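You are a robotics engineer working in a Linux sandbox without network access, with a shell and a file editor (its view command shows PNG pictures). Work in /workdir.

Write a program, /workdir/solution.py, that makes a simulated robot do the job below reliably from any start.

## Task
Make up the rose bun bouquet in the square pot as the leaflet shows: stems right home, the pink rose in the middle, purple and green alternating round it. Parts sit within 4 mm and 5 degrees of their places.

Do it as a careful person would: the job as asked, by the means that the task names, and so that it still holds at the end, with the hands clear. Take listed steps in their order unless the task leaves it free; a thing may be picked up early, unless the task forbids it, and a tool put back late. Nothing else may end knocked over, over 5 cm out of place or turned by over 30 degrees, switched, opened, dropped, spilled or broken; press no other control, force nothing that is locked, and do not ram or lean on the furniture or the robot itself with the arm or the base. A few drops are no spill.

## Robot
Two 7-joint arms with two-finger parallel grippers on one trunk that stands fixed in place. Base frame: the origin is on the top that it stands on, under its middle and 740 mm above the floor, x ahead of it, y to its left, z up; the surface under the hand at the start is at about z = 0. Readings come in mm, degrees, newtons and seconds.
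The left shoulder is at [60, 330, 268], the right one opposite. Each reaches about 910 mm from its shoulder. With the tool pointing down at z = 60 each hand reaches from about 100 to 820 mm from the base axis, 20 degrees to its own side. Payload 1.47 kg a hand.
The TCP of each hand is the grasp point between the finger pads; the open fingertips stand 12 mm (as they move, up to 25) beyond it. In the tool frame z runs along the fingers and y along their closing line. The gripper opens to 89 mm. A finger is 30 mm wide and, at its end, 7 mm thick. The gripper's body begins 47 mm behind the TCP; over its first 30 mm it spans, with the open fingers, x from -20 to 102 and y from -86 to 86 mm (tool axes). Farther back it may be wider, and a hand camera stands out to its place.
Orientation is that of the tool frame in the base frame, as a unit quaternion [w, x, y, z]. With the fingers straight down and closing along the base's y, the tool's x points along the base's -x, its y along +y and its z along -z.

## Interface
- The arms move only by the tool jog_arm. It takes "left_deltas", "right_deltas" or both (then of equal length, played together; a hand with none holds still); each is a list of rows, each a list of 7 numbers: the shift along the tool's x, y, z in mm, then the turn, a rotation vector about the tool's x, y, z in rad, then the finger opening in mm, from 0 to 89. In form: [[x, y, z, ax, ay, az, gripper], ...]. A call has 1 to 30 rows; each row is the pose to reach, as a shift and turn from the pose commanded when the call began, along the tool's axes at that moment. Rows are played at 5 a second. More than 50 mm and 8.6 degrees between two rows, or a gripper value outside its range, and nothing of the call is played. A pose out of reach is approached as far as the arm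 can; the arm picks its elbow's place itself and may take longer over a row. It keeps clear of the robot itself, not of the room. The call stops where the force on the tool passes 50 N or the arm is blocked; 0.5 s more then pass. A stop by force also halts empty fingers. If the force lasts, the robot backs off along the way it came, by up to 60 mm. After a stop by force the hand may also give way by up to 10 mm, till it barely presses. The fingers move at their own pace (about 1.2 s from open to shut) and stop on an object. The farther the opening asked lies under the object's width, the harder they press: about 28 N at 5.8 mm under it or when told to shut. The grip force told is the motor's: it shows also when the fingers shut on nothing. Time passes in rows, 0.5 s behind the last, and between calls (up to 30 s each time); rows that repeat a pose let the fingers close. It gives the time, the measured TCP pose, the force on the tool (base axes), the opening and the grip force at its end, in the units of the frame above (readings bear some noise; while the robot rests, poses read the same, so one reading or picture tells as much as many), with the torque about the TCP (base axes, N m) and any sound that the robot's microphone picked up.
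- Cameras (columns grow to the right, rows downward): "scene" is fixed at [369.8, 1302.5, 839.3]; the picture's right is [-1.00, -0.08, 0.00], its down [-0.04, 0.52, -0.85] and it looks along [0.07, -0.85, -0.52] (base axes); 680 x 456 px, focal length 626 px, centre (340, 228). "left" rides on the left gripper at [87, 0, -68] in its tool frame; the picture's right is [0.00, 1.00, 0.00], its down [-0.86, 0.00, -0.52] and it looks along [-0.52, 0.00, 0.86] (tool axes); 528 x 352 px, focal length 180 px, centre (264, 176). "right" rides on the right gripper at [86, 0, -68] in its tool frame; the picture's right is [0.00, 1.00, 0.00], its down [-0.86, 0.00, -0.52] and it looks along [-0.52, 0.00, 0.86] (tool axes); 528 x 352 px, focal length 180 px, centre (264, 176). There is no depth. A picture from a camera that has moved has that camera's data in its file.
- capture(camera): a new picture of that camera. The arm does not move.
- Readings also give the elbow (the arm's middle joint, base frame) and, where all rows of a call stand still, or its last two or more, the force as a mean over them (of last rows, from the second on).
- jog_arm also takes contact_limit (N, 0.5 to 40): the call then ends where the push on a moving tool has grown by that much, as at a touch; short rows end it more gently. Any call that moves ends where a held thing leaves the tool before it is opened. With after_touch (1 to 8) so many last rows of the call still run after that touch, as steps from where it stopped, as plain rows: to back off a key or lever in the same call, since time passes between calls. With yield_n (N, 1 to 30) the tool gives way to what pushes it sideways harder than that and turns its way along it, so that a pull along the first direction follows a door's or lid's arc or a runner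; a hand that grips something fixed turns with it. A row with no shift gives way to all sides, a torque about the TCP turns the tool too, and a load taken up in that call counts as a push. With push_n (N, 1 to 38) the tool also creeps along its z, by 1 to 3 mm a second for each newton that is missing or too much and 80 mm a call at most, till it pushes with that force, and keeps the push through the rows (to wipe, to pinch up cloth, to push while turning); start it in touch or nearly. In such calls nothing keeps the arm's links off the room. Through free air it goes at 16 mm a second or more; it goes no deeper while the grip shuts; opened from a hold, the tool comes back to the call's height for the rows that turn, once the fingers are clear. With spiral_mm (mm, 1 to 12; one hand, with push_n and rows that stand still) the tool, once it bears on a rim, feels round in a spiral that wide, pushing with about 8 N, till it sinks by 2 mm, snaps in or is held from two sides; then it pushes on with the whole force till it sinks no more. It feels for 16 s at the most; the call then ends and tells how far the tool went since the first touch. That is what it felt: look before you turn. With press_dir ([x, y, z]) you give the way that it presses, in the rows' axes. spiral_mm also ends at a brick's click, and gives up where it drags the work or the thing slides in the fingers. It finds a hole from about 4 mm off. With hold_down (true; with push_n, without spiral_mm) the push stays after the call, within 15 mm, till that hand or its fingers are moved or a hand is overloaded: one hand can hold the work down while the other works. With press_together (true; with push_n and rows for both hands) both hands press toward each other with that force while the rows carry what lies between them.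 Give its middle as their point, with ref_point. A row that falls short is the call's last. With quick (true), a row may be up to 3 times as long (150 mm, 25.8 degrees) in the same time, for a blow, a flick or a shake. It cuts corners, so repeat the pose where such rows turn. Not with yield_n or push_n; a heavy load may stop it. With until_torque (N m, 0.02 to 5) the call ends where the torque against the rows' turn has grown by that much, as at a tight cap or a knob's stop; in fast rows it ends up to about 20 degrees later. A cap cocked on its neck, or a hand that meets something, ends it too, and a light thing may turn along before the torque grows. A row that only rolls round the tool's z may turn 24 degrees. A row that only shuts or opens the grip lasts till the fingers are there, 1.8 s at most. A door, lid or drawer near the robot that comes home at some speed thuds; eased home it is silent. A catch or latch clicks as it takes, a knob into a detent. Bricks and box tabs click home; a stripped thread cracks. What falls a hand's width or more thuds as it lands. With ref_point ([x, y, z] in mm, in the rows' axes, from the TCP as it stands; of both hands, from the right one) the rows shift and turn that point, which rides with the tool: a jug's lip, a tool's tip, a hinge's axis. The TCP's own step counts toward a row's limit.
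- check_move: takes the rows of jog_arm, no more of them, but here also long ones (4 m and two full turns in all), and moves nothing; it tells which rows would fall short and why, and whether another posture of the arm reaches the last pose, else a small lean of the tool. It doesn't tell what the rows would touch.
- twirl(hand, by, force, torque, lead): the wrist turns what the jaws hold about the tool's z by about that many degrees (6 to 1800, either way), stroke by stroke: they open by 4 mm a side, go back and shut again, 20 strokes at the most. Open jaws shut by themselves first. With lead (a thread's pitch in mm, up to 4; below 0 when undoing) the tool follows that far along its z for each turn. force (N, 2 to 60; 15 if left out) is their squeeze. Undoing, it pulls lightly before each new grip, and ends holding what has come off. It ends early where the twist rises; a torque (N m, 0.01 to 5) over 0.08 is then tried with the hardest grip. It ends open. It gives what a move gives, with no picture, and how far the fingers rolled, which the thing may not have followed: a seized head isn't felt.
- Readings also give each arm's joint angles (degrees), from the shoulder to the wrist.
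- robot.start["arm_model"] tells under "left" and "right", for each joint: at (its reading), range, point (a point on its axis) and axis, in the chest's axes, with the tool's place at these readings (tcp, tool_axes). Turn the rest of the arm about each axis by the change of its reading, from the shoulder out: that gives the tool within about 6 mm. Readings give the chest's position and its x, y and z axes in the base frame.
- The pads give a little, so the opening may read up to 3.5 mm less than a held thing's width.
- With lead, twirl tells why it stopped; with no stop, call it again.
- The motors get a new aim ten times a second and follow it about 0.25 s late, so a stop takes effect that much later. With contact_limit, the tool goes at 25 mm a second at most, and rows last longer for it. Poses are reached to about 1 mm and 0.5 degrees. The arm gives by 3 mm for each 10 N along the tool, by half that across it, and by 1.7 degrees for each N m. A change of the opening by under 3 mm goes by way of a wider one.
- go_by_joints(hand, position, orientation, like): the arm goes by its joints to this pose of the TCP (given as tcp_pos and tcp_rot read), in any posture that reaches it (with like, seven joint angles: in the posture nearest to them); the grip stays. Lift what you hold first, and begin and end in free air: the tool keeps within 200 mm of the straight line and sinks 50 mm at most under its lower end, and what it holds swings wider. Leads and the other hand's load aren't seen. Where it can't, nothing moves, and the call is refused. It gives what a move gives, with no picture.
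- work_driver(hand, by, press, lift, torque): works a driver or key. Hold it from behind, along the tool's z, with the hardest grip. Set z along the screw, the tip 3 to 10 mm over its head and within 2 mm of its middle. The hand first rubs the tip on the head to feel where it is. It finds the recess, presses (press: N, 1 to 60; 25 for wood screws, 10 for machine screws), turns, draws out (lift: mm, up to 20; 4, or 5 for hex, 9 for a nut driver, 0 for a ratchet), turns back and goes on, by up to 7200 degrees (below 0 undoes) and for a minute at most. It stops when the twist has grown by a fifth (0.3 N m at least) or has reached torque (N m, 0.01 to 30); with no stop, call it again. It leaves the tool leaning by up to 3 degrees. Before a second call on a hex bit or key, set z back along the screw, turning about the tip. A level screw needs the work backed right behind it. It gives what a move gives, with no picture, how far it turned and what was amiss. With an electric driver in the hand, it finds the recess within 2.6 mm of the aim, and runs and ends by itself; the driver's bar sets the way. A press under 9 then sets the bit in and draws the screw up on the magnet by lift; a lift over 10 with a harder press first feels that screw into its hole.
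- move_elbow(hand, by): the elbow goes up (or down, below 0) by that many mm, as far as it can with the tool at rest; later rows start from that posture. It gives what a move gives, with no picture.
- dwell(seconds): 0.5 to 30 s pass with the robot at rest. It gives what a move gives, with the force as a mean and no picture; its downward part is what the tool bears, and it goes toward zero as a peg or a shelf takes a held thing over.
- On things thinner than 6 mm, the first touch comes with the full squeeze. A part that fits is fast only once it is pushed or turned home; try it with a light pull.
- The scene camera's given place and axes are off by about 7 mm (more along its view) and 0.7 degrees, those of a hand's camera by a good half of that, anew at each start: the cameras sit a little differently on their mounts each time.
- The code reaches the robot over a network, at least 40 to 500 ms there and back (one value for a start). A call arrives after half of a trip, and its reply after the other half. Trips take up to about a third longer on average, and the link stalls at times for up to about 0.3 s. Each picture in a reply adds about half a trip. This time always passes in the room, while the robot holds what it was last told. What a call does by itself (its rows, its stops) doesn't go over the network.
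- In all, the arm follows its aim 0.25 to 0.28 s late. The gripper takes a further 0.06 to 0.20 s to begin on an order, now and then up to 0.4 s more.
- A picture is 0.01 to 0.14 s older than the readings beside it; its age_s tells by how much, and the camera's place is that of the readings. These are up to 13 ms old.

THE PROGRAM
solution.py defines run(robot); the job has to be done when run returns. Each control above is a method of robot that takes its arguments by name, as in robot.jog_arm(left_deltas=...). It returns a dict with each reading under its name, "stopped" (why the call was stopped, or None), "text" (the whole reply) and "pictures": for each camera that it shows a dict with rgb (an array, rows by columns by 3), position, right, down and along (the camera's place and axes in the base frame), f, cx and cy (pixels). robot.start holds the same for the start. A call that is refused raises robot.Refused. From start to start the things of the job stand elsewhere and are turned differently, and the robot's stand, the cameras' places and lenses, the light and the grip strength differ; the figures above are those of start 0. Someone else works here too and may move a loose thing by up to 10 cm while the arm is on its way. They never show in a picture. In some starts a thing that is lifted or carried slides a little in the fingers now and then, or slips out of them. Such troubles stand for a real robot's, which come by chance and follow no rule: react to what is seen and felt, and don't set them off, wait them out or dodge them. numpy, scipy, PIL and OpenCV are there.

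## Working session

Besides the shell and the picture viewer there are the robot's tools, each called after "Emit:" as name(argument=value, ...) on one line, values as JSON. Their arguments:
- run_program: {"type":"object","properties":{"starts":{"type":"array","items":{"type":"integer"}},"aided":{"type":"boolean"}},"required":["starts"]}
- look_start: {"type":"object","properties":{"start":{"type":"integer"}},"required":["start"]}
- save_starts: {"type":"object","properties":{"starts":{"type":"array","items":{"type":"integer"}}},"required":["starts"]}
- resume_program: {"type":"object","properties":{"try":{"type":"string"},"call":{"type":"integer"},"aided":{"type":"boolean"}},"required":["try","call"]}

Start 0 reads:
time: 0.0
left_tcp_pos: [429.8, 172.0, 305.8]
left_tcp_rot: [0.0, 0.0, 1.0, 0.0]
left_ft_force: [-0.3, -0.8, -0.2]
left_wrist_torque: [-0.01, 0.01, 0.02]
left_width: 88.7
left_finger_force: 0.0
left_joint angles: [31.5, -15.1, -7.3, 119.7, -2.0, 75.3, -155.1]
left_elbow: [41.6, 349.6, 564.4]
right_tcp_pos: [376.4, -107.5, 365.5]
right_tcp_rot: [0.0, 0.0, 1.0, 0.0]
right_ft_force: [0.4, 0.6, 0.5]
right_wrist_torque: [0.01, -0.02, -0.01]
right_width: 89.0
right_finger_force: 0.0
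right_joint angles: [50.3, -17.8, -12.5, 112.0, -3.8, 85.4, -141.3]
right_elbow: [41.4, -367.7, 562.2]
chest position: [-0.0, 0.1, 268.0]
chest axes: [[1.0, 0.0, 0.0], [0.0, 1.0, 0.0], [0.0, 0.0, 1.0]]
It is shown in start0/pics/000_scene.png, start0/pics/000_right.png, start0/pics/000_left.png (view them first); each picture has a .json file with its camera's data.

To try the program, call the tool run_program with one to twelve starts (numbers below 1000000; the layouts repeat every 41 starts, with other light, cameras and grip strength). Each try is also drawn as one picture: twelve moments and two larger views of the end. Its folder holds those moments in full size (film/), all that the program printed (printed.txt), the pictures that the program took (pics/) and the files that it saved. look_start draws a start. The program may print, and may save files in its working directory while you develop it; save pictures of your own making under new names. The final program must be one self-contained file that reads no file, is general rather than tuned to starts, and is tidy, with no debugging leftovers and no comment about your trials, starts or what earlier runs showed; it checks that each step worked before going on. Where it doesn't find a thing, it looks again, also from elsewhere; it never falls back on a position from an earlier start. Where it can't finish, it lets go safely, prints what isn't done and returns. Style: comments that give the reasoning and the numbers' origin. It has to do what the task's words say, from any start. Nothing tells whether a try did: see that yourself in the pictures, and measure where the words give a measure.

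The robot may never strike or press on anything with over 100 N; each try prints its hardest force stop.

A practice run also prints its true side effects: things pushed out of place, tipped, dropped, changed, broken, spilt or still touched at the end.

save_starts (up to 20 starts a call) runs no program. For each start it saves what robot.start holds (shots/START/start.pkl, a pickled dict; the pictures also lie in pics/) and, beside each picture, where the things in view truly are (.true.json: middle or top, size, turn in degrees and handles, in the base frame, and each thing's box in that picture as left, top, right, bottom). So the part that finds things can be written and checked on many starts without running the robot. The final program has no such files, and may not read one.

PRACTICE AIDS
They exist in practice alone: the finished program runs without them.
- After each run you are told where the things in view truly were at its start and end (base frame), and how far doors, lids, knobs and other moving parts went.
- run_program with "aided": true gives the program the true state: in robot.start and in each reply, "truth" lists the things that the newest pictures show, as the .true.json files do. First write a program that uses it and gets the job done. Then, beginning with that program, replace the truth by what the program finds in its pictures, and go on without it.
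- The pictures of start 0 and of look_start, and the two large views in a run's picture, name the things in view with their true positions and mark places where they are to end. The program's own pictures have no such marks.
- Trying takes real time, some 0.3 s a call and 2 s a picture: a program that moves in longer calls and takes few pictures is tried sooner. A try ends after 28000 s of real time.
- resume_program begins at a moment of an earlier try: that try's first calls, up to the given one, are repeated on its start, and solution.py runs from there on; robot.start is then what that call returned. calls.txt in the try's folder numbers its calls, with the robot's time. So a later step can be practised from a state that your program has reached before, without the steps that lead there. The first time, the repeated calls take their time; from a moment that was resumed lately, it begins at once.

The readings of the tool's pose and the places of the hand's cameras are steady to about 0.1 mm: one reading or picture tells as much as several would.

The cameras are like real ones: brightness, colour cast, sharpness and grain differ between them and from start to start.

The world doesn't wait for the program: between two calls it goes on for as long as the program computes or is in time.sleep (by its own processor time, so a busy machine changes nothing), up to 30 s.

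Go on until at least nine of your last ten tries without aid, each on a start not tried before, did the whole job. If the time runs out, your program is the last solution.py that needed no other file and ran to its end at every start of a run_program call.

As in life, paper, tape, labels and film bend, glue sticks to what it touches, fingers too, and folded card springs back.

```bash
cd /workdir; ls -laR . | head -50; cat start0/pics/*.json; nproc; python3 -V; pip list 2>/dev/null
```

```text
.:
total 16
drwxr-xr-x  4 agent agent 4096 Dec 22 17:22 .
drwxr-xr-x 22 root  root  4096 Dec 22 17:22 ..
drwxr-xr-x  2 agent agent 4096 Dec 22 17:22 pics
drwxr-xr-x  3 agent agent 4096 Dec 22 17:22 start0

./pics:
total 8
drwxr-xr-x 2 agent agent 4096 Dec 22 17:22 .
drwxr-xr-x 4 agent agent 4096 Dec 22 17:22 ..

./start0:
total 12
drwxr-xr-x 3 agent agent 4096 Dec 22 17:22 .
drwxr-xr-x 4 agent agent 4096 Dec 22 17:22 ..
drwxr-xr-x 2 agent agent 4096 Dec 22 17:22 pics

./start0/pics:
total 1136
drwxr-xr-x 2 agent agent   4096 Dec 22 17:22 .
drwxr-xr-x 3 agent agent   4096 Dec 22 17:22 ..
-rw-r--r-- 1 agent agent    189 Jan  1  1970 000_left.json
-rw-r--r-- 1 agent agent 303983 Jan  1  1970 000_left.png
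-rw-r--r-- 1 agent agent    185 Jan  1  1970 000_right.json
-rw-r--r-- 1 agent agent 313231 Jan  1  1970 000_right.png
-rw-r--r-- 1 agent agent    197 Jan  1  1970 000_scene.json
-rw-r--r-- 1 agent agent 519904 Jan  1  1970 000_scene.png
{"position": [343.8, 170.9, 373.7], "right": [0.0, 1.0, 0.0013], "down": [0.8561, -0.0007, 0.5168], "along": [0.5168, 0.0012, -0.8561], "f": 180.3, "cx": 264.0, "cy": 176.0, "age_s": 0.035}{"position": [290.2, -107.6, 433.0], "right": [0.0, 1.0, 0.0011], "down": [0.856, -0.0006, 0.517], "along": [0.517, 0.001, -0.856], "f": 180.3, "cx": 264.0, "cy": 176.0, "age_s": 0.034}{"position": [369.8, 1302.5, 839.3], "right": [-0.9965, -0.0836, 0.0], "down": [-0.0436, 0.5204, -0.8528], "along": [0.0713, -0.8498, -0.5223], "f": 626.4, "cx": 340.0, "cy": 228.0, "age_s": 0.039}2
Python 3.13.15
```

View /workdir/start0/pics/000_scene.png

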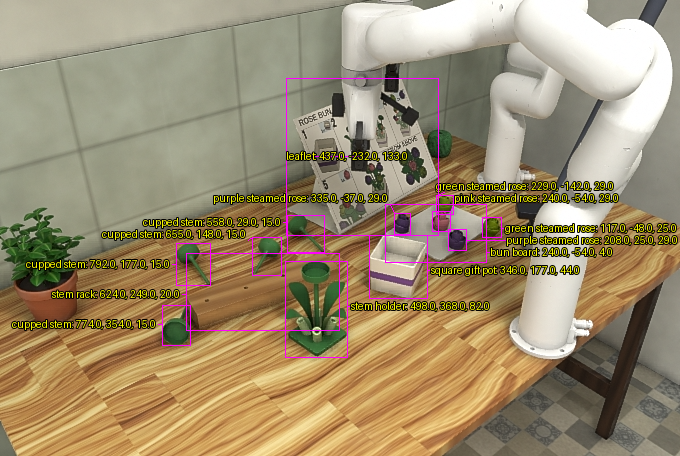

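View /workdir/start0/pics/000_right.png

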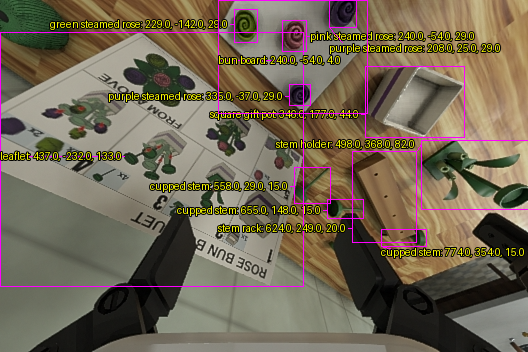

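View /workdir/start0/pics/000_left.png

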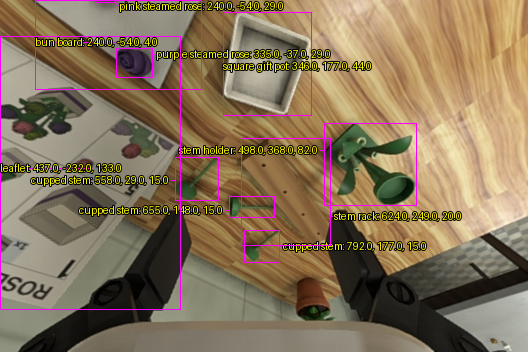

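Emit:
save_starts(starts=[0,1,2,3,4,5,6,7,8,9,10,11,12,13,14,15,16,17,18,19])

```text
shots/0: start.pkl, pics/000_scene.true.json, pics/000_right.true.json, pics/000_left.true.json
shots/1: start.pkl, pics/000_scene.true.json, pics/000_right.true.json, pics/000_left.true.json
shots/2: start.pkl, pics/000_scene.true.json, pics/000_right.true.json, pics/000_left.true.json
shots/3: start.pkl, pics/000_scene.true.json, pics/000_right.true.json, pics/000_left.true.json
shots/4: start.pkl, pics/000_scene.true.json, pics/000_right.true.json, pics/000_left.true.json
shots/5: start.pkl, pics/000_scene.true.json, pics/000_right.true.json, pics/000_left.true.json
shots/6: start.pkl, pics/000_scene.true.json, pics/000_right.true.json, pics/000_left.true.json
shots/7: start.pkl, pics/000_scene.true.json, pics/000_right.true.json, pics/000_left.true.json
shots/8: start.pkl, pics/000_scene.true.json, pics/000_right.true.json, pics/000_left.true.json
shots/9: start.pkl, pics/000_scene.true.json, pics/000_right.true.json, pics/000_left.true.json
shots/10: start.pkl, pics/000_scene.true.json, pics/000_right.true.json, pics/000_left.true.json
shots/11: start.pkl, pics/000_scene.true.json, pics/000_right.true.json, pics/000_left.true.json
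shots/12: start.pkl, pics/000_scene.true.json, pics/000_right.true.json, pics/000_left.true.json
shots/13: start.pkl, pics/000_scene.true.json, pics/000_right.true.json, pics/000_left.true.json
shots/14: start.pkl, pics/000_scene.true.json, pics/000_right.true.json, pics/000_left.true.json
shots/15: start.pkl, pics/000_scene.true.json, pics/000_right.true.json, pics/000_left.true.json
shots/16: start.pkl, pics/000_scene.true.json, pics/000_right.true.json, pics/000_left.true.json
shots/17: start.pkl, pics/000_scene.true.json, pics/000_right.true.json, pics/000_left.true.json
shots/18: start.pkl, pics/000_scene.true.json, pics/000_right.true.json, pics/000_left.true.json
shots/19: start.pkl, pics/000_scene.true.json, pics/000_right.true.json, pics/000_left.true.json
```

Emit:
look_start(start=1)

```text
time: 0.0
left_tcp_pos: [367.9, 281.0, 346.5]
left_tcp_rot: [0.0, 0.0, 1.0, 0.0]
left_ft_force: [0.1, -0.3, -0.6]
left_wrist_torque: [0.0, -0.01, 0.01]
left_width: 88.8
left_finger_force: 0.0
left_joint angles: [44.7, -36.7, -24.7, 126.4, -14.5, 87.8, -154.9]
left_elbow: [-23.4, 443.5, 531.0]
right_tcp_pos: [447.2, -118.9, 268.2]
right_tcp_rot: [0.0, 0.0, 1.0, 0.0]
right_ft_force: [-0.2, -0.1, -0.2]
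right_wrist_torque: [0.01, -0.01, -0.02]
right_width: 88.5
right_finger_force: 0.0
right_joint angles: [36.5, -6.8, -7.5, 117.7, -0.9, 69.0, -150.6]
right_elbow: [79.1, -324.4, 564.4]
chest position: [-0.0, -0.1, 268.0]
chest axes: [[1.0, 0.0, 0.0], [0.0, 1.0, 0.0], [0.0, 0.0, 1.0]]
pictures: runs/002_start1/pics/000_scene.png, runs/002_start1/pics/000_right.png, runs/002_start1/pics/000_left.png
```

```bash
cd /workdir; cat shots/0/pics/000_scene.true.json; echo; cat shots/1/pics/000_scene.true.json; echo; python3 -c "
import pickle
s=pickle.load(open('shots/0/start.pkl','rb'))
for k,v in s.items():
    if k=='pictures':
        for c,p in v.items(): print(c,{a:(b if a!='rgb' else b.shape) for a,b in p.items()})
    else: print(k,v)
"; python3 -c "import numpy,scipy,cv2,PIL;print(numpy.__version__,scipy.__version__,cv2.__version__,PIL.__version__)"; python3 -c "import matplotlib"; python3 -c "import torch";  python3 -c "import sklearn"; which gcc; free -g
```

```text
{"time_s": 0.0, "things": [{"name": "square gift pot", "centre": [346.0, 177.0, 44.0], "size": [100.0, 100.0, 87.0], "yaw": 163.0, "tilt": 0, "foot_top_z": [0.0, 87.0], "box": [369, 235, 427, 298]}, {"name": "stem holder", "centre": [498.0, 368.0, 82.0], "size": [156.0, 156.0, 163.0], "yaw": -129.0, "tilt": 0, "foot_top_z": [0.0, 163.0], "box": [285, 261, 347, 357]}, {"name": "pink steamed rose", "centre": [240.0, -54.0, 29.0], "size": [49.0, 49.0, 41.0], "yaw": -129.0, "tilt": 0, "foot_top_z": [8.0, 49.0], "box": [432, 211, 450, 231]}, {"name": "cupped stem", "centre": [774.0, 354.0, 15.0], "size": [55.0, 52.0, 115.0], "yaw": 153.0, "tilt": 78, "foot_top_z": [-30.0, 60.0], "box": [162, 305, 190, 345]}, {"name": "purple steamed rose", "centre": [208.0, 25.0, 29.0], "size": [49.0, 49.0, 41.0], "yaw": 84.0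, "tilt": 0, "foot_top_z": [8.0, 49.0], "box": [448, 229, 466, 250]}, {"name": "cupped stem", "centre": [792.0, 177.0, 15.0], "size": [55.0, 52.0, 115.0], "yaw": 39.0, "tilt": 78, "foot_top_z": [-25.0, 55.0], "box": [176, 243, 210, 285]}, {"name": "green steamed rose", "centre": [117.0, -48.0, 25.0], "size": [49.0, 49.0, 41.0], "yaw": 58.0, "tilt": 17, "foot_top_z": [-3.0, 53.0], "box": [482, 217, 501, 237]}, {"name": "cupped stem", "centre": [655.0, 148.0, 15.0], "size": [55.0, 52.0, 115.0], "yaw": -13.0, "tilt": 78, "foot_top_z": [-25.0, 55.0], "box": [252, 237, 281, 275]}, {"name": "purple steamed rose", "centre": [335.0, -37.0, 29.0], "size": [49.0, 49.0, 41.0], "yaw": -37.0, "tilt": 0, "foot_top_z": [8.0, 49.0], "box": [394, 213, 410, 234]}, {"name": "cupped stem", "centre": [558.0, 29.0, 15.0], "size": [55.0, 52.0, 115.0], "yaw": 42.0, "tilt": 78, "foot_top_z": [-25.0, 55.0], "box": [287, 215, 324, 252]}, {"name": "green steamed rose", "centre": [229.0, -142.0, 29.0], "size": [49.0, 49.0, 41.0], "yaw": 81.0, "tilt": 0, "foot_top_z": [8.0, 49.0], "box": [436, 195, 453, 214]}, {"name": "leaflet", "centre": [437.0, -232.0, 133.0], "size": [420.0, 193.0, 265.0], "yaw": -127.0, "tilt": 0, "foot_top_z": [0.0, 265.0], "box": [286, 78, 438, 235]}, {"name": "stem rack", "centre": [624.0, 249.0, 20.0], "size": [320.0, 70.0, 40.0], "yaw": -145.0, "tilt": 0, "foot_top_z": [0.0, 40.0], "box": [186, 253, 339, 330]}, {"name": "bun board", "centre": [240.0, -54.0, 4.0], "size": [230.0, 170.0, 8.0], "yaw": -129.0, "tilt": 0, "foot_top_z": [0.0, 8.0], "box": [385, 204, 486, 262]}]}
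{"time_s": 0.0, "things": [{"name": "square gift pot", "centre": [414.0, 241.0, 44.0], "size": [100.0, 100.0, 87.0], "yaw": -35.0, "tilt": 0, "foot_top_z": [0.0, 87.0], "box": [358, 260, 417, 328]}, {"name": "stem holder", "centre": [555.0, 373.0, 82.0], "size": [156.0, 156.0, 163.0], "yaw": 29.0, "tilt": 0, "foot_top_z": [0.0, 163.0], "box": [304, 297, 367, 391]}, {"name": "pink steamed rose", "centre": [319.0, -57.0, 29.0], "size": [49.0, 49.0, 41.0], "yaw": -126.0, "tilt": 0, "foot_top_z": [8.0, 49.0], "box": [378, 205, 396, 225]}, {"name": "cupped stem", "centre": [833.0, 271.0, 15.0], "size": [55.0, 52.0, 115.0], "yaw": 45.0, "tilt": 78, "foot_top_z": [-25.0, 55.0], "box": [154, 322, 210, 365]}, {"name": "purple steamed rose", "centre": [179.0, 178.0, 21.0], "size": [49.0, 49.0, 41.0], "yaw": -85.0, "tilt": 0, "foot_top_z": [0.0, 41.0], "box": [467, 257, 486, 280]}, {"name": "cupped stem", "centre": [702.0, 39.0, 15.0], "size": [55.0, 52.0, 115.0], "yaw": 94.0, "tilt": 78, "foot_top_z": [-25.0, 55.0], "box": [213, 253, 265, 276]}, {"name": "green steamed rose", "centre": [238.0, -90.0, 29.0], "size": [49.0, 49.0, 41.0], "yaw": -56.0, "tilt": 0, "foot_top_z": [8.0, 49.0], "box": [406, 194, 422, 213]}, {"name": "cupped stem", "centre": [618.0, 197.0, 66.0], "size": [55.0, 52.0, 115.0], "yaw": -135.0, "tilt": 1, "foot_top_z": [7.0, 124.0], "box": [273, 258, 300, 299]}, {"name": "purple steamed rose", "centre": [433.0, -9.0, 29.0], "size": [49.0, 49.0, 41.0], "yaw": -42.0, "tilt": 0, "foot_top_z": [8.0, 49.0], "box": [340, 222, 357, 243]}, {"name": "cupped stem", "centre": [559.0, 139.0, 66.0], "size": [55.0, 52.0, 115.0], "yaw": -135.0, "tilt": 2, "foot_top_z": [7.0, 124.0], "box": [297, 238, 322, 276]}, {"name": "green steamed rose", "centre": [314.0, -145.0, 29.0], "size":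 [49.0, 49.0, 41.0], "yaw": 84.0, "tilt": 0, "foot_top_z": [8.0, 49.0], "box": [372, 186, 389, 205]}, {"name": "leaflet", "centre": [482.0, -260.0, 133.0], "size": [420.0, 193.0, 265.0], "yaw": -137.0, "tilt": 0, "foot_top_z": [0.0, 265.0], "box": [231, 83, 378, 239]}, {"name": "bun board", "centre": [319.0, -57.0, 4.0], "size": [230.0, 170.0, 8.0], "yaw": -126.0, "tilt": 0, "foot_top_z": [0.0, 8.0], "box": [340, 191, 431, 257]}, {"name": "stem rack", "centre": [649.0, 228.0, 20.0], "size": [320.0, 70.0, 40.0], "yaw": -135.0, "tilt": 0, "foot_top_z": [0.0, 40.0], "box": [211, 261, 331, 382]}]}
stopped None
text time: 0.0
left_tcp_pos: [429.8, 172.0, 305.8]
left_tcp_rot: [0.0, 0.0, 1.0, 0.0]
left_ft_force: [-0.3, -0.8, -0.2]
left_wrist_torque: [-0.01, 0.01, 0.02]
left_width: 88.7
left_finger_force: 0.0
left_joint angles: [31.5, -15.1, -7.3, 119.7, -2.0, 75.3, -155.1]
left_elbow: [41.6, 349.6, 564.4]
right_tcp_pos: [376.4, -107.5, 365.5]
right_tcp_rot: [0.0, 0.0, 1.0, 0.0]
right_ft_force: [0.4, 0.6, 0.5]
right_wrist_torque: [0.01, -0.02, -0.01]
right_width: 89.0
right_finger_force: 0.0
right_joint angles: [50.3, -17.8, -12.5, 112.0, -3.8, 85.4, -141.3]
right_elbow: [41.4, -367.7, 562.2]
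chest position: [-0.0, 0.1, 268.0]
chest axes: [[1.0, 0.0, 0.0], [0.0, 1.0, 0.0], [0.0, 0.0, 1.0]]
time 0.0
left_tcp_pos [429.8, 172.0, 305.8]
left_tcp_rot [0.0, 0.0, 1.0, 0.0]
left_ft_force [-0.3, -0.8, -0.2]
left_wrist_torque [-0.01, 0.01, 0.02]
left_width 88.7
left_finger_force 0.0
left_joint angles [31.5, -15.1, -7.3, 119.7, -2.0, 75.3, -155.1]
left_elbow [41.6, 349.6, 564.4]
right_tcp_pos [376.4, -107.5, 365.5]
right_tcp_rot [0.0, 0.0, 1.0, 0.0]
right_ft_force [0.4, 0.6, 0.5]
right_wrist_torque [0.01, -0.02, -0.01]
right_width 89.0
right_finger_force 0.0
right_joint angles [50.3, -17.8, -12.5, 112.0, -3.8, 85.4, -141.3]
right_elbow [41.4, -367.7, 562.2]
chest position [-0.0, 0.1, 268.0]
chest axes [[1.0, 0.0, 0.0], [0.0, 1.0, 0.0], [0.0, 0.0, 1.0]]
scene {'position': array([ 369.8, 1302.5,  839.3]), 'right': array([-0.9965, -0.0836,  0.    ]), 'down': array([-0.0436,  0.5204, -0.8528]), 'along': array([ 0.0713, -0.8498, -0.5223]), 'f': 626.4, 'cx': 340.0, 'cy': 228.0, 'age_s': 0.039, 'rgb': (456, 680, 3)}
right {'position': array([ 290.2, -107.6,  433. ]), 'right': array([0.    , 1.    , 0.0011]), 'down': array([ 8.56e-01, -6.00e-04,  5.17e-01]), 'along': array([ 0.517,  0.001, -0.856]), 'f': 180.3, 'cx': 264.0, 'cy': 176.0, 'age_s': 0.034, 'rgb': (352, 528, 3)}
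left {'position': array([343.8, 170.9, 373.7]), 'right': array([0.    , 1.    , 0.0013]), 'down': array([ 8.561e-01, -7.000e-04,  5.168e-01]), 'along': array([ 0.5168,  0.0012, -0.8561]), 'f': 180.3, 'cx': 264.0, 'cy': 176.0, 'age_s': 0.035, 'rgb': (352, 528, 3)}
arm_model {'left': {'at': [31.46, -15.13, -7.33, 119.68, -1.97, 75.34, -155.12], 'range': [[-175.0, 175.0], [-116.0, 118.0], [-175.0, 175.0], [-3.0, 181.0], [-175.0, 175.0], [-95.0, 178.0], [-175.0, 175.0]], 'point': [[60.0, 330.0, 0.0], [60.0, 330.0, 0.0], [-5.2, 369.9, 282.9], [41.1, 349.4, 296.5], [360.6, 204.1, 284.7], [360.6, 204.1, 284.7], [429.6, 172.1, 187.7]], 'axis': [[0.0, 0.0, -1.0], [0.5219, 0.853, 0.0], [0.2226, -0.1362, -0.9653], [0.4127, 0.9103, -0.0333], [-0.8776, 0.4071, 0.2531], [0.4208, 0.9071, 0.0], [-0.0001, 0.0, 1.0]], 'slides': [False, False, False, False, False, False, False], 'tcp': [429.6, 172.1, 37.9], 'tool_axes': [[-1.0, 0.0001, -0.0001], [0.0001, 1.0, 0.0], [0.0001, 0.0, -1.0]]}, 'right': {'at': [50.33, -17.76, -12.49, 111.97, -3.8, 85.42, -141.28], 'range': [[-175.0, 175.0], [-116.0, 118.0], [-175.0, 175.0], [-3.0, 181.0], [-175.0, 175.0], [-95.0, 178.0], [-175.0, 175.0]], 'point': [[60.0, -330.0, 0.0], [60.0, -330.0, 0.0], [2.9, -398.8, 279.1], [42.8, -368.5, 294.7], [317.2, -155.1, 344.4], [317.2, -155.1, 344.4], [376.5, -107.5, 247.4]], 'axis': [[0.0, 0.0, 1.0], [-0.7697, 0.6384, 0.0], [-0.1948, -0.2348, 0.9523], [-0.62, 0.7818, 0.066], [0.7777, 0.6235, -0.08], [-0.6256, 0.7802, -0.0001], [0.0, -0.0002, -1.0]], 'slides': [False, False, False, False, False, False, False], 'tcp': [376.5, -107.6, 97.6], 'tool_axes': [[-1.0, -0.0001, 0.0], [-0.0001, 1.0, -0.0002], [0.0, -0.0002, -1.0]]}}
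2.3.5 1.16.1 4.12.0 12.3.0
               total        used        free      shared  buff/cache   available
Mem:               3           0           3           0           0           3
Swap:              0           0           0Traceback (most recent call last):
  File "<string>", line 1, in <module>
    import matplotlib
ModuleNotFoundError: No module named 'matplotlib'
Traceback (most recent call last):
  File "<string>", line 1, in <module>
    import torch
ModuleNotFoundError: No module named 'torch'
Traceback (most recent call last):
  File "<string>", line 1, in <module>
    import sklearn
ModuleNotFoundError: No module named 'sklearn'
which: no gcc in (/usr/local/sbin:/usr/local/bin:/usr/sbin:/usr/bin:/sbin:/bin)
```

View /workdir/runs/002_start1/pics/000_scene.png

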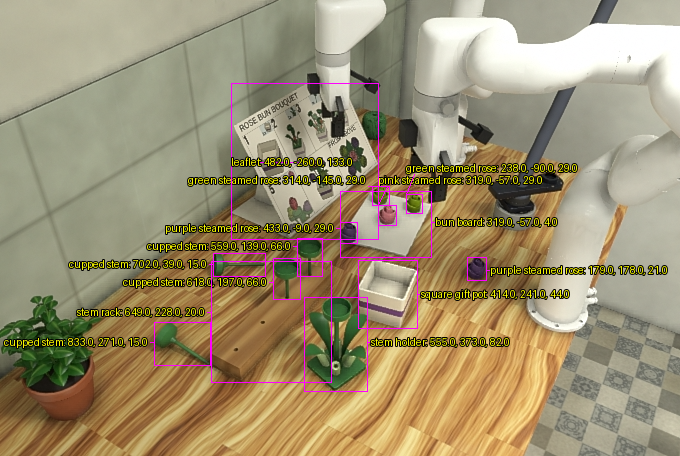

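```bash
cd /workdir; cat > lay.py <<'E'
import json,glob,sys
for s in range(41):
    try: fs=glob.glob(f'shots/{s}/pics/*.true.json')
    except: continue
    if not fs: continue
    seen={}
    for f in fs:
        for t in json.load(open(f))['things']:
            seen[(t['name'],tuple(t['centre']))]=t
    print('---',s)
    for k in sorted(seen):
        t=seen[k]; print('  ',t['name'][:14].ljust(14),[int(x) for x in t['centre']],int(t['yaw']),t['tilt'], {a:b for a,b in t.items() if a not in('name','centre','yaw','tilt','box','size','foot_top_z')} or '', t['size'] if s<2 else '')
E
python3 lay.py
```

```text
--- 0
   bun board      [240, -54, 4] -129 0  [230.0, 170.0, 8.0]
   cupped stem    [558, 29, 15] 42 78  [55.0, 52.0, 115.0]
   cupped stem    [655, 148, 15] -13 78  [55.0, 52.0, 115.0]
   cupped stem    [774, 354, 15] 153 78  [55.0, 52.0, 115.0]
   cupped stem    [792, 177, 15] 39 78  [55.0, 52.0, 115.0]
   green steamed  [117, -48, 25] 58 17  [49.0, 49.0, 41.0]
   green steamed  [229, -142, 29] 81 0  [49.0, 49.0, 41.0]
   leaflet        [437, -232, 133] -127 0  [420.0, 193.0, 265.0]
   pink steamed r [240, -54, 29] -129 0  [49.0, 49.0, 41.0]
   purple steamed [208, 25, 29] 84 0  [49.0, 49.0, 41.0]
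   purple steamed [335, -37, 29] -37 0  [49.0, 49.0, 41.0]
   square gift po [346, 177, 44] 163 0  [100.0, 100.0, 87.0]
   stem holder    [498, 368, 82] -129 0  [156.0, 156.0, 163.0]
   stem rack      [624, 249, 20] -145 0  [320.0, 70.0, 40.0]
--- 1
   bun board      [319, -57, 4] -126 0  [230.0, 170.0, 8.0]
   cupped stem    [559, 139, 66] -135 2  [55.0, 52.0, 115.0]
   cupped stem    [618, 197, 66] -135 1  [55.0, 52.0, 115.0]
   cupped stem    [702, 39, 15] 94 78  [55.0, 52.0, 115.0]
   cupped stem    [833, 271, 15] 45 78  [55.0, 52.0, 115.0]
   green steamed  [238, -90, 29] -56 0  [49.0, 49.0, 41.0]
   green steamed  [314, -145, 29] 84 0  [49.0, 49.0, 41.0]
   leaflet        [482, -260, 133] -137 0  [420.0, 193.0, 265.0]
   pink steamed r [319, -57, 29] -126 0  [49.0, 49.0, 41.0]
   purple steamed [179, 178, 21] -85 0  [49.0, 49.0, 41.0]
   purple steamed [433, -9, 29] -42 0  [49.0, 49.0, 41.0]
   square gift po [414, 241, 44] -35 0  [100.0, 100.0, 87.0]
   stem holder    [555, 373, 82] 29 0  [156.0, 156.0, 163.0]
   stem rack      [649, 228, 20] -135 0  [320.0, 70.0, 40.0]
--- 2
   bun board      [576, -399, 4] -56 0  
   cupped stem    [92, 144, 58] 179 180  
   cupped stem    [372, 113, 15] -77 78  
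   cupped stem    [461, -165, 15] 154 78  
   cupped stem    [494, 28, 15] 63 78  
   green steamed  [542, -516, 26] -100 24  
   green steamed  [657, -434, 29] 154 0  
   pink steamed r [576, -399, 29] -56 0  
   purple steamed [449, -382, 26] 87 22  
   purple steamed [573, -310, 29] 84 0  
   square gift po [364, -281, 44] 107 0  
   stem holder    [152, -127, 82] 156 0  
   stem rack      [253, 25, 20] -39 0  
--- 3
   bun board      [397, 110, 4] -85 0  
   cupped stem    [432, 318, 66] -91 2  
   cupped stem    [435, 400, 66] -91 1  
   cupped stem    [600, 607, 15] 110 78  
   cupped stem    [610, 390, 15] 54 78  
   green steamed  [90, 0, 21] 108 0  
   green steamed  [450, 40, 29] 125 0  
   leaflet        [641, -5, 133] -98 0  
   pink steamed r [397, 110, 29] -85 0  
   purple steamed [330, 186, 29] -18 0  
   purple steamed [445, 199, 29] -78 0  
   square gift po [213, 239, 44] -127 0  
   stem holder    [213, 477, 82] 10 0  
   stem rack      [437, 444, 20] -91 0  
--- 4
   bun board      [338, -74, 4] -128 0  
   cupped stem    [489, 95, 66] -134 2  
   cupped stem    [660, 135, 15] 125 78  
   cupped stem    [662, 66, 15] 30 78  
   cupped stem    [844, 197, 15] 39 78  
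   green steamed  [195, -132, 25] -122 15  
   green steamed  [329, -162, 29] 82 0  
   leaflet        [425, -313, 133] -132 0  
   pink steamed r [338, -74, 29] -128 0  
   purple steamed [175, -5, 21] 89 0  
   purple steamed [421, -43, 29] 12 0  
   square gift po [405, 235, 44] 151 0  
   stem holder    [570, 430, 82] -15 0  
   stem rack      [578, 185, 20] -134 0  
--- 5
   bun board      [634, 79, 4] 9 0  
   cupped stem    [58, 229, 15] -57 78  
   cupped stem    [220, 277, 15] 98 78  
   cupped stem    [328, 137, 66] -2 1  
   cupped stem    [448, 230, 15] -84 78  
   green steamed  [701, 137, 29] -141 0  
   green steamed  [750, -123, 21] 105 0  
   leaflet        [727, 341, 133] -1 0  
   pink steamed r [634, 79, 29] 9 0  
   purple steamed [553, 113, 29] 149 0  
   purple steamed [573, -71, 21] -102 0  
   square gift po [418, -30, 44] -74 0  
   stem holder    [214, -104, 82] -17 0  
   stem rack      [284, 139, 20] -2 0  
--- 6
   bun board      [334, 4, 4] -164 0  
   cupped stem    [573, 181, 15] 45 78  
   cupped stem    [703, 51, 15] 175 78  
   cupped stem    [773, 268, 15] 123 78  
   cupped stem    [883, 207, 15] 159 78  
   green steamed  [249, 28, 29] -94 0  
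   green steamed  [275, -62, 29] 46 0  
   leaflet        [510, -181, 133] -135 0  
   pink steamed r [334, 4, 29] -164 0  
   purple steamed [369, 114, 26] -126 21  
   purple steamed [419, -21, 29] -24 0  
   square gift po [419, 253, 44] 49 0  
   stem holder    [547, 443, 82] -30 0  
--- 7
   ball of twine  [568, -250, 35] -90 0  
   bun board      [283, 120, 4] -80 0  
   cupped stem    [390, 398, 15] 165 78  
   cupped stem    [391, 556, 35] 30 55  
   cupped stem    [486, 698, 15] -171 78  
   cupped stem    [502, 501, 15] 128 78  
   green steamed  [250, 38, 29] -10 0  
   green steamed  [374, 69, 29] 111 0  
   leaflet        [555, 43, 133] -99 0  
   pink steamed r [283, 120, 29] -80 0  
   purple steamed [183, 144, 26] 37 23  
   purple steamed [317, 202, 29] 60 0  
   square gift po [280, 323, 44] -80 0  
   stem holder    [163, 634, 82] -44 0  
   stem rack      [330, 577, 20] -88 0  
--- 8
   bun board      [293, -48, 4] -118 0  
   cupped stem    [467, 109, 15] 148 78  
   cupped stem    [614, 113, 15] 4 78  
   cupped stem    [649, 261, 66] -135 2  
   cupped stem    [793, 244, 15] 116 78  
   green steamed  [216, -92, 29] -48 0  
   green steamed  [299, -136, 29] 92 0  
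   leaflet        [489, -214, 133] -138 0  
   pink steamed r [293, -48, 29] -118 0  
   purple steamed [236, 170, 21] 177 0  
   purple steamed [370, -4, 29] 22 0  
   square gift po [377, 209, 44] -143 0  
   stem holder    [470, 373, 82] -169 0  
   stem rack      [619, 229, 20] -135 0  
--- 9
   bun board      [584, 423, 4] 56 0  
   cupped stem    [-32, 194, 15] -167 78  
   cupped stem    [138, 172, 66] 44 2  
   cupped stem    [200, 233, 66] 44 1  
   cupped stem    [304, 341, 15] -116 78  
   green steamed  [587, 511, 29] -94 0  
   green steamed  [676, 454, 29] -107 0  
   leaflet        [403, 645, 133] 40 0  
   pink steamed r [584, 423, 29] 56 0  
   purple steamed [484, 397, 29] 151 0  
   purple steamed [621, 332, 29] 149 0  
   square gift po [384, 242, 44] -43 0  
   stem holder    [297, 73, 82] -154 0  
   stem rack      [168, 203, 20] 44 0  
--- 10
   bun board      [268, -27, 4] -158 0  
   cupped stem    [558, 53, 15] -139 78  
   cupped stem    [638, 251, 66] -123 1  
   cupped stem    [729, 80, 15] -23 78  
   cupped stem    [815, 277, 15] -29 78  
   green steamed  [135, 117, 21] -128 0  
   green steamed  [214, -88, 29] -141 0  
   leaflet        [452, -249, 133] -132 0  
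   pink steamed r [268, -27, 29] -158 0  
   purple steamed [320, 45, 29] -158 0  
   purple steamed [355, -42, 29] -18 0  
   square gift po [378, 188, 44] 82 0  
   stem holder    [485, 413, 82] 138 0  
   stem rack      [662, 288, 20] -123 0  
--- 11
   bun board      [672, 111, 4] -5 0  
   cupped stem    [105, 201, 35] -3 55  
   cupped stem    [257, 281, 15] -76 78  
   cupped stem    [328, 185, 58] 160 5  
   cupped stem    [473, 152, 15] -145 78  
   green steamed  [747, 134, 29] 27 0  
   green steamed  [769, -124, 21] -121 0  
   leaflet        [685, 377, 133] -2 0  
   pink steamed r [672, 111, 29] -5 0  
   purple steamed [589, 137, 29] -123 0  
   purple steamed [628, -93, 21] 59 0  
   square gift po [399, 11, 44] 66 0  
   stem holder    [205, -81, 82] -7 0  
   stem rack      [230, 148, 20] 0 0  
--- 12
   bun board      [245, -44, 4] -140 0  
   cupped stem    [621, 17, 15] -68 78  
   cupped stem    [692, 204, 66] -128 2  
   cupped stem    [700, 131, 35] 44 55  
   cupped stem    [803, 450, 15] -134 78  
   green steamed  [126, -66, 29] 72 0  
   green steamed  [247, -138, 29] -162 0  
   leaflet        [439, -258, 133] -135 0  
   pink steamed r [245, -44, 29] -140 0  
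   purple steamed [246, 91, 25] 89 15  
   purple steamed [343, -36, 29] -150 0  
   square gift po [354, 159, 44] 133 0  
   stem holder    [453, 383, 82] -83 0  
--- 13
   bun board      [394, 34, 4] -130 0  
   cupped stem    [530, 185, 15] -163 78  
   cupped stem    [645, 152, 15] -8 78  
   cupped stem    [714, 366, 66] -135 2  
   cupped stem    [841, 186, 15] 139 78  
   green steamed  [71, 151, 21] 20 0  
   green steamed  [383, -54, 29] 80 0  
   leaflet        [508, -163, 133] -133 0  
   pink steamed r [394, 34, 29] -130 0  
   purple steamed [331, 119, 24] -15 14  
   purple steamed [478, 71, 29] 20 0  
   square gift po [395, 376, 44] 35 0  
   stem holder    [528, 466, 82] 48 0  
   stem rack      [684, 334, 20] -135 0  
--- 14
   bun board      [253, -73, 4] -152 0  
   cupped stem    [529, 117, 66] -135 2  
   cupped stem    [644, 159, 35] 45 54  
   cupped stem    [651, 236, 66] -135 2  
   cupped stem    [757, 241, 15] 166 78  
   green steamed  [165, -68, 29] -82 0  
   green steamed  [210, -150, 29] 58 0  
   leaflet        [561, -203, 133] -137 0  
   pink steamed r [253, -73, 29] -152 0  
   purple steamed [297, 4, 29] -152 0  
   purple steamed [334, -59, 29] 112 0  
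   square gift po [400, 181, 44] 133 0  
   stem holder    [468, 360, 82] 127 0  
   stem rack      [621, 205, 20] -135 0  
--- 15
   bun board      [256, -26, 4] -131 0  
   cupped stem    [604, 209, 15] -37 78  
   cupped stem    [667, 94, 15] 122 78  
   cupped stem    [756, 351, 35] -35 55  
   cupped stem    [816, 427, 15] -140 78  
   green steamed  [171, -52, 29] -61 0  
   green steamed  [241, -114, 29] 79 0  
   leaflet        [463, -273, 133] -137 0  
   pink steamed r [256, -26, 29] -131 0  
   purple steamed [253, 86, 29] 140 0  
   purple steamed [340, -1, 29] 9 0  
   square gift po [396, 127, 44] -1 0  
   stem holder    [289, 323, 82] 29 0  
--- 16
   ball of twine  [296, -437, 35] -135 0  
   bun board      [367, -15, 4] -122 0  
   cupped stem    [650, 84, 15] -52 78  
   cupped stem    [716, 225, 35] 176 55  
   cupped stem    [815, 316, 15] -29 78  
   cupped stem    [854, 507, 15] -172 78  
   green steamed  [245, -19, 25] 154 16  
   green steamed  [367, -103, 29] 88 0  
   leaflet        [509, -232, 133] -137 0  
   pink steamed r [367, -15, 29] -122 0  
   purple steamed [366, 74, 29] -122 0  
   purple steamed [489, -13, 25] -25 15  
   square gift po [482, 196, 44] 36 0  
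   stem holder    [611, 378, 82] -45 0  
--- 17
   bun board      [211, 100, 4] -106 0  
   cupped stem    [387, 365, 15] -38 78  
   cupped stem    [453, 738, 15] -135 78  
   cupped stem    [512, 442, 15] 178 78  
   cupped stem    [513, 547, 17] 174 79  
   green steamed  [156, 34, 29] 142 0  
   green steamed  [236, 15, 29] 104 0  
   leaflet        [555, 42, 133] -97 0  
   pink steamed r [211, 100, 29] -106 0  
   purple steamed [125, 151, 26] 173 20  
   purple steamed [321, 133, 26] 149 21  
   square gift po [232, 331, 44] -68 0  
   stem holder    [209, 584, 82] -91 0  
   stem rack      [348, 570, 20] -90 0  
--- 18
   bun board      [500, 488, 4] 49 0  
   cupped stem    [13, 207, 15] -70 78  
   cupped stem    [102, 158, 66] 47 2  
   cupped stem    [155, 437, 15] 147 78  
   cupped stem    [219, 282, 66] 47 2  
   green steamed  [514, 576, 29] -101 0  
   green steamed  [587, 524, 29] 162 0  
   leaflet        [369, 715, 133] 38 0  
   pink steamed r [500, 488, 29] 49 0  
   purple steamed [415, 463, 29] -171 0  
   purple steamed [620, 300, 21] 173 0  
   square gift po [373, 229, 44] 106 0  
   stem holder    [196, 8, 82] -29 0  
   stem rack      [131, 191, 20] 47 0  
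--- 19
   bun board      [289, -44, 4] -143 0  
   cupped stem    [478, 104, 15] 25 78  
   cupped stem    [729, 98, 15] -24 78  
   cupped stem    [750, 228, 15] 103 78  
   cupped stem    [856, 350, 15] -152 78  
   green steamed  [180, 51, 21] -17 0  
   green steamed  [258, -127, 29] 67 0  
   leaflet        [406, -290, 133] -132 0  
   pink steamed r [289, -44, 29] -143 0  
   purple steamed [239, 208, 21] 174 0  
   purple steamed [400, -53, 29] -165 0  
   square gift po [399, 161, 44] -150 0  
   stem holder    [516, 321, 82] 76 0  
   stem rack      [649, 228, 20] -135 0  
```

Emit:
save_starts(starts=[20,21,22,23,24,25,26,27,28,29])

```text
shots/20: start.pkl, pics/000_scene.true.json, pics/000_right.true.json, pics/000_left.true.json
shots/21: start.pkl, pics/000_scene.true.json, pics/000_right.true.json, pics/000_left.true.json
shots/22: start.pkl, pics/000_scene.true.json, pics/000_right.true.json, pics/000_left.true.json
shots/23: start.pkl, pics/000_scene.true.json, pics/000_right.true.json, pics/000_left.true.json
shots/24: start.pkl, pics/000_scene.true.json, pics/000_right.true.json, pics/000_left.true.json
shots/25: start.pkl, pics/000_scene.true.json, pics/000_right.true.json, pics/000_left.true.json
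shots/26: start.pkl, pics/000_scene.true.json, pics/000_right.true.json, pics/000_left.true.json
shots/27: start.pkl, pics/000_scene.true.json, pics/000_right.true.json, pics/000_left.true.json
shots/28: start.pkl, pics/000_scene.true.json, pics/000_right.true.json, pics/000_left.true.json
shots/29: start.pkl, pics/000_scene.true.json, pics/000_right.true.json, pics/000_left.true.json
```

```bash
cd /workdir; cat > mont.py <<'E'
import sys,cv2,numpy as np
# usage: mont.py out cols scale files...
out,cols,sc=sys.argv[1],int(sys.argv[2]),float(sys.argv[3])
ims=[cv2.imread(f) for f in sys.argv[4:]]
ims=[cv2.resize(i,None,fx=sc,fy=sc,interpolation=cv2.INTER_CUBIC if sc>1 else cv2.INTER_AREA) for i in ims]
h=max(i.shape[0] for i in ims);w=max(i.shape[1] for i in ims)
rows=(len(ims)+cols-1)//cols
M=np.zeros((rows*h,cols*w,3),np.uint8)
for k,i in enumerate(ims):
    M[k//cols*h:k//cols*h+i.shape[0],k%cols*w:k%cols*w+i.shape[1]]=i
    cv2.putText(M,sys.argv[4+k][-28:],(k%cols*w+3,k//cols*h+12),0,0.4,(0,255,255),1)
cv2.imwrite(out,M)
E
cat > crop.py <<'E'
import sys,cv2
f,x0,y0,x1,y1,sc,out=sys.argv[1],*map(int,sys.argv[2:6]),float(sys.argv[6]),sys.argv[7]
i=cv2.imread(f)[y0:y1,x0:x1]
cv2.imwrite(out,cv2.resize(i,None,fx=sc,fy=sc,interpolation=cv2.INTER_CUBIC))
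E
mkdir -p v; ls shots/0/pics; python3 mont.py v/a.png 3 0.9 shots/{2,3,5,7,9,11}/pics/000_scene.png
```

```text
000_left.json
000_left.png
000_left.true.json
000_right.json
000_right.png
000_right.true.json
000_scene.json
000_scene.png
000_scene.true.json
```

View /workdir/v/a.png

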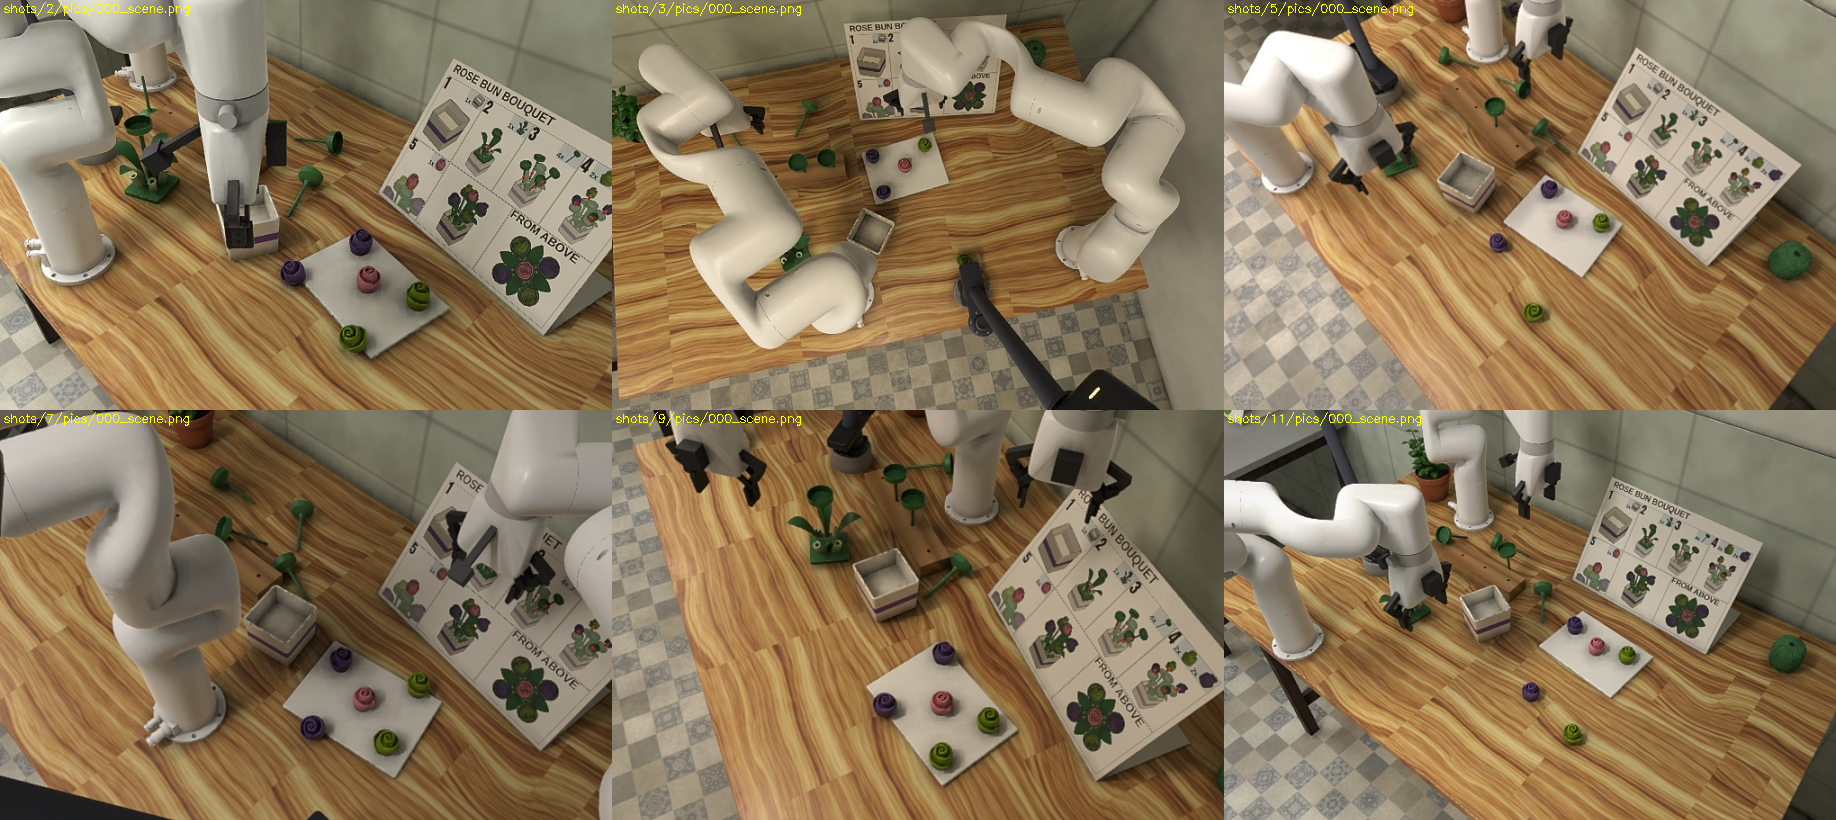

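```bash
cd /workdir; python3 crop.py shots/2/pics/000_scene.png 410 50 680 380 4 v/a.png; python3 crop.py shots/2/pics/000_scene.png 100 60 400 300 4 v/b.png; python3 lay.py | sed -n '/--- 20/,$p'
```

```text
--- 20
   bun board      [278, -46, 4] -118 0  
   cupped stem    [528, 35, 15] 102 78  
   cupped stem    [674, 139, 15] 133 78  
   cupped stem    [759, 79, 15] -45 78  
   cupped stem    [791, 396, 15] 91 78  
   green steamed  [91, 79, 21] 47 0  
   green steamed  [407, -127, 21] -135 0  
   leaflet        [469, -298, 133] -136 0  
   pink steamed r [278, -46, 29] -118 0  
   purple steamed [237, 28, 29] 110 0  
   purple steamed [354, -2, 29] 22 0  
   square gift po [326, 204, 44] 141 0  
   stem holder    [572, 418, 82] -2 0  
   stem rack      [649, 228, 20] -135 0  
--- 21
   bun board      [354, -57, 4] -138 0  
   cupped stem    [561, 70, 15] -109 78  
   cupped stem    [618, 197, 66] -135 1  
   cupped stem    [729, 137, 15] -51 78  
   cupped stem    [827, 278, 15] -58 78  
   green steamed  [151, 106, 21] -142 0  
   green steamed  [329, -142, 29] 72 0  
   leaflet        [539, -217, 133] -134 0  
   pink steamed r [354, -57, 29] -138 0  
   purple steamed [378, 28, 29] -138 0  
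   purple steamed [441, -42, 29] 2 0  
   square gift po [457, 187, 44] -130 0  
   stem holder    [623, 421, 82] 20 0  
   stem rack      [649, 228, 20] -135 0  
--- 22
   bun board      [230, -49, 4] -113 0  
   cupped stem    [547, 88, 15] -84 78  
   cupped stem    [639, 260, 66] -137 2  
   cupped stem    [665, 33, 15] 114 78  
   cupped stem    [777, 221, 15] 27 78  
   green steamed  [87, 81, 21] -102 0  
   green steamed  [244, -136, 29] 97 0  
   leaflet        [429, -237, 133] -126 0  
   pink steamed r [230, -49, 29] -113 0  
   purple steamed [216, 39, 29] -113 0  
   purple steamed [303, 2, 29] 27 0  
   square gift po [382, 196, 44] -127 0  
   stem holder    [487, 339, 82] 155 0  
--- 23
   bun board      [273, -52, 4] -141 0  
   cupped stem    [498, 23, 15] -105 78  
   cupped stem    [639, 40, 15] -40 78  
   cupped stem    [672, 269, 66] -133 2  
   cupped stem    [838, 120, 15] -33 78  
   green steamed  [123, 44, 21] 49 0  
   green steamed  [244, -136, 29] 69 0  
   leaflet        [399, -297, 133] -133 0  
   pink steamed r [273, -52, 29] -141 0  
   purple steamed [301, 32, 29] -141 0  
   purple steamed [360, -41, 29] -1 0  
   square gift po [368, 180, 44] -148 0  
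   stem holder    [553, 370, 82] 37 0  
   stem rack      [643, 237, 20] -133 0  
--- 24
   ball of twine  [225, -508, 35] -135 0  
   bun board      [248, -70, 4] -161 0  
   cupped stem    [634, 99, 15] 119 78  
   cupped stem    [659, 206, 66] -130 1  
   cupped stem    [714, 274, 66] -130 2  
   cupped stem    [768, 338, 66] -130 1  
   green steamed  [162, -51, 29] -91 0  
   green steamed  [193, -139, 29] 49 0  
   leaflet        [513, -243, 133] -133 0  
   pink steamed r [248, -70, 29] -161 0  
   purple steamed [304, -1, 29] -161 0  
   purple steamed [335, -90, 29] -21 0  
   square gift po [409, 149, 44] -154 0  
   stem holder    [435, 395, 82] 124 0  
--- 25
   bun board      [292, 26, 4] -102 0  
   cupped stem    [683, 158, 15] -55 78  
   cupped stem    [756, 261, 35] -14 55  
   cupped stem    [819, 267, 15] 124 78  
   cupped stem    [845, 494, 15] -130 78  
   green steamed  [230, -37, 29] -32 0  
   green steamed  [322, -57, 29] 108 0  
   leaflet        [491, -242, 133] -131 0  
   pink steamed r [292, 26, 29] -102 0  
   purple steamed [287, 304, 21] 172 0  
   purple steamed [354, 90, 29] 38 0  
   square gift po [452, 230, 44] -11 0  
   stem holder    [583, 532, 82] 29 0  
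   stem rack      [720, 298, 20] -135 0  
--- 26
   bun board      [399, -222, 4] -93 0  
   cupped stem    [452, 179, 66] -91 2  
   cupped stem    [454, 261, 66] -91 1  
   cupped stem    [503, 478, 15] 19 78  
   cupped stem    [572, 166, 15] -160 78  
   green steamed  [347, -294, 29] -23 0  
   green steamed  [441, -299, 29] 117 0  
   leaflet        [652, -165, 133] -84 0  
   pink steamed r [399, -222, 29] -93 0  
   purple steamed [137, -27, 21] 33 0  
   purple steamed [450, -150, 29] 47 0  
   square gift po [264, 85, 44] -51 0  
   stem holder    [278, 321, 82] 163 0  
--- 27
   bun board      [349, -30, 4] -135 0  
   cupped stem    [653, 40, 15] 96 78  
   cupped stem    [678, 262, 66] -136 1  
   cupped stem    [802, 225, 15] 116 78  
   cupped stem    [830, 412, 15] 53 78  
   green steamed  [225, -14, 25] -151 18  
   green steamed  [329, -117, 29] 75 0  
   leaflet        [496, -230, 133] -135 0  
   pink steamed r [349, -30, 29] -135 0  
   purple steamed [317, 82, 25] 33 15  
   purple steamed [436, -11, 29] 5 0  
   square gift po [549, 278, 44] -137 0  
   stem holder    [460, 477, 82] 86 0  
--- 28
   bun board      [264, -75, 4] -115 0  
   cupped stem    [550, 44, 66] -144 2  
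   cupped stem    [618, 92, 66] -144 1  
   cupped stem    [688, 144, 66] -144 2  
   cupped stem    [755, 406, 15] 180 78  
   green steamed  [190, -123, 29] -45 0  
   green steamed  [275, -163, 29] 95 0  
   leaflet        [444, -267, 133] -137 0  
   pink steamed r [264, -75, 29] -115 0  
   purple steamed [252, 13, 29] -115 0  
   purple steamed [362, -39, 29] 36 0  
   square gift po [427, 99, 44] -177 0  
   stem holder    [351, 361, 82] 44 0  
   stem rack      [653, 118, 20] -144 0  
--- 29
   bun board      [333, -11, 4] -145 0  
   cupped stem    [628, 113, 66] -117 2  
   cupped stem    [666, 186, 66] -117 1  
   cupped stem    [765, 267, 35] 43 54  
   cupped stem    [847, 363, 15] -178 78  
   green steamed  [245, -16, 29] -75 0  
   green steamed  [299, -93, 29] 65 0  
   leaflet        [508, -186, 133] -136 0  
   pink steamed r [333, -11, 29] -145 0  
   purple steamed [325, 81, 29] -39 0  
   purple steamed [422, -6, 29] -5 0  
   square gift po [405, 250, 44] -56 0  
   stem holder    [479, 466, 82] -62 0  
```

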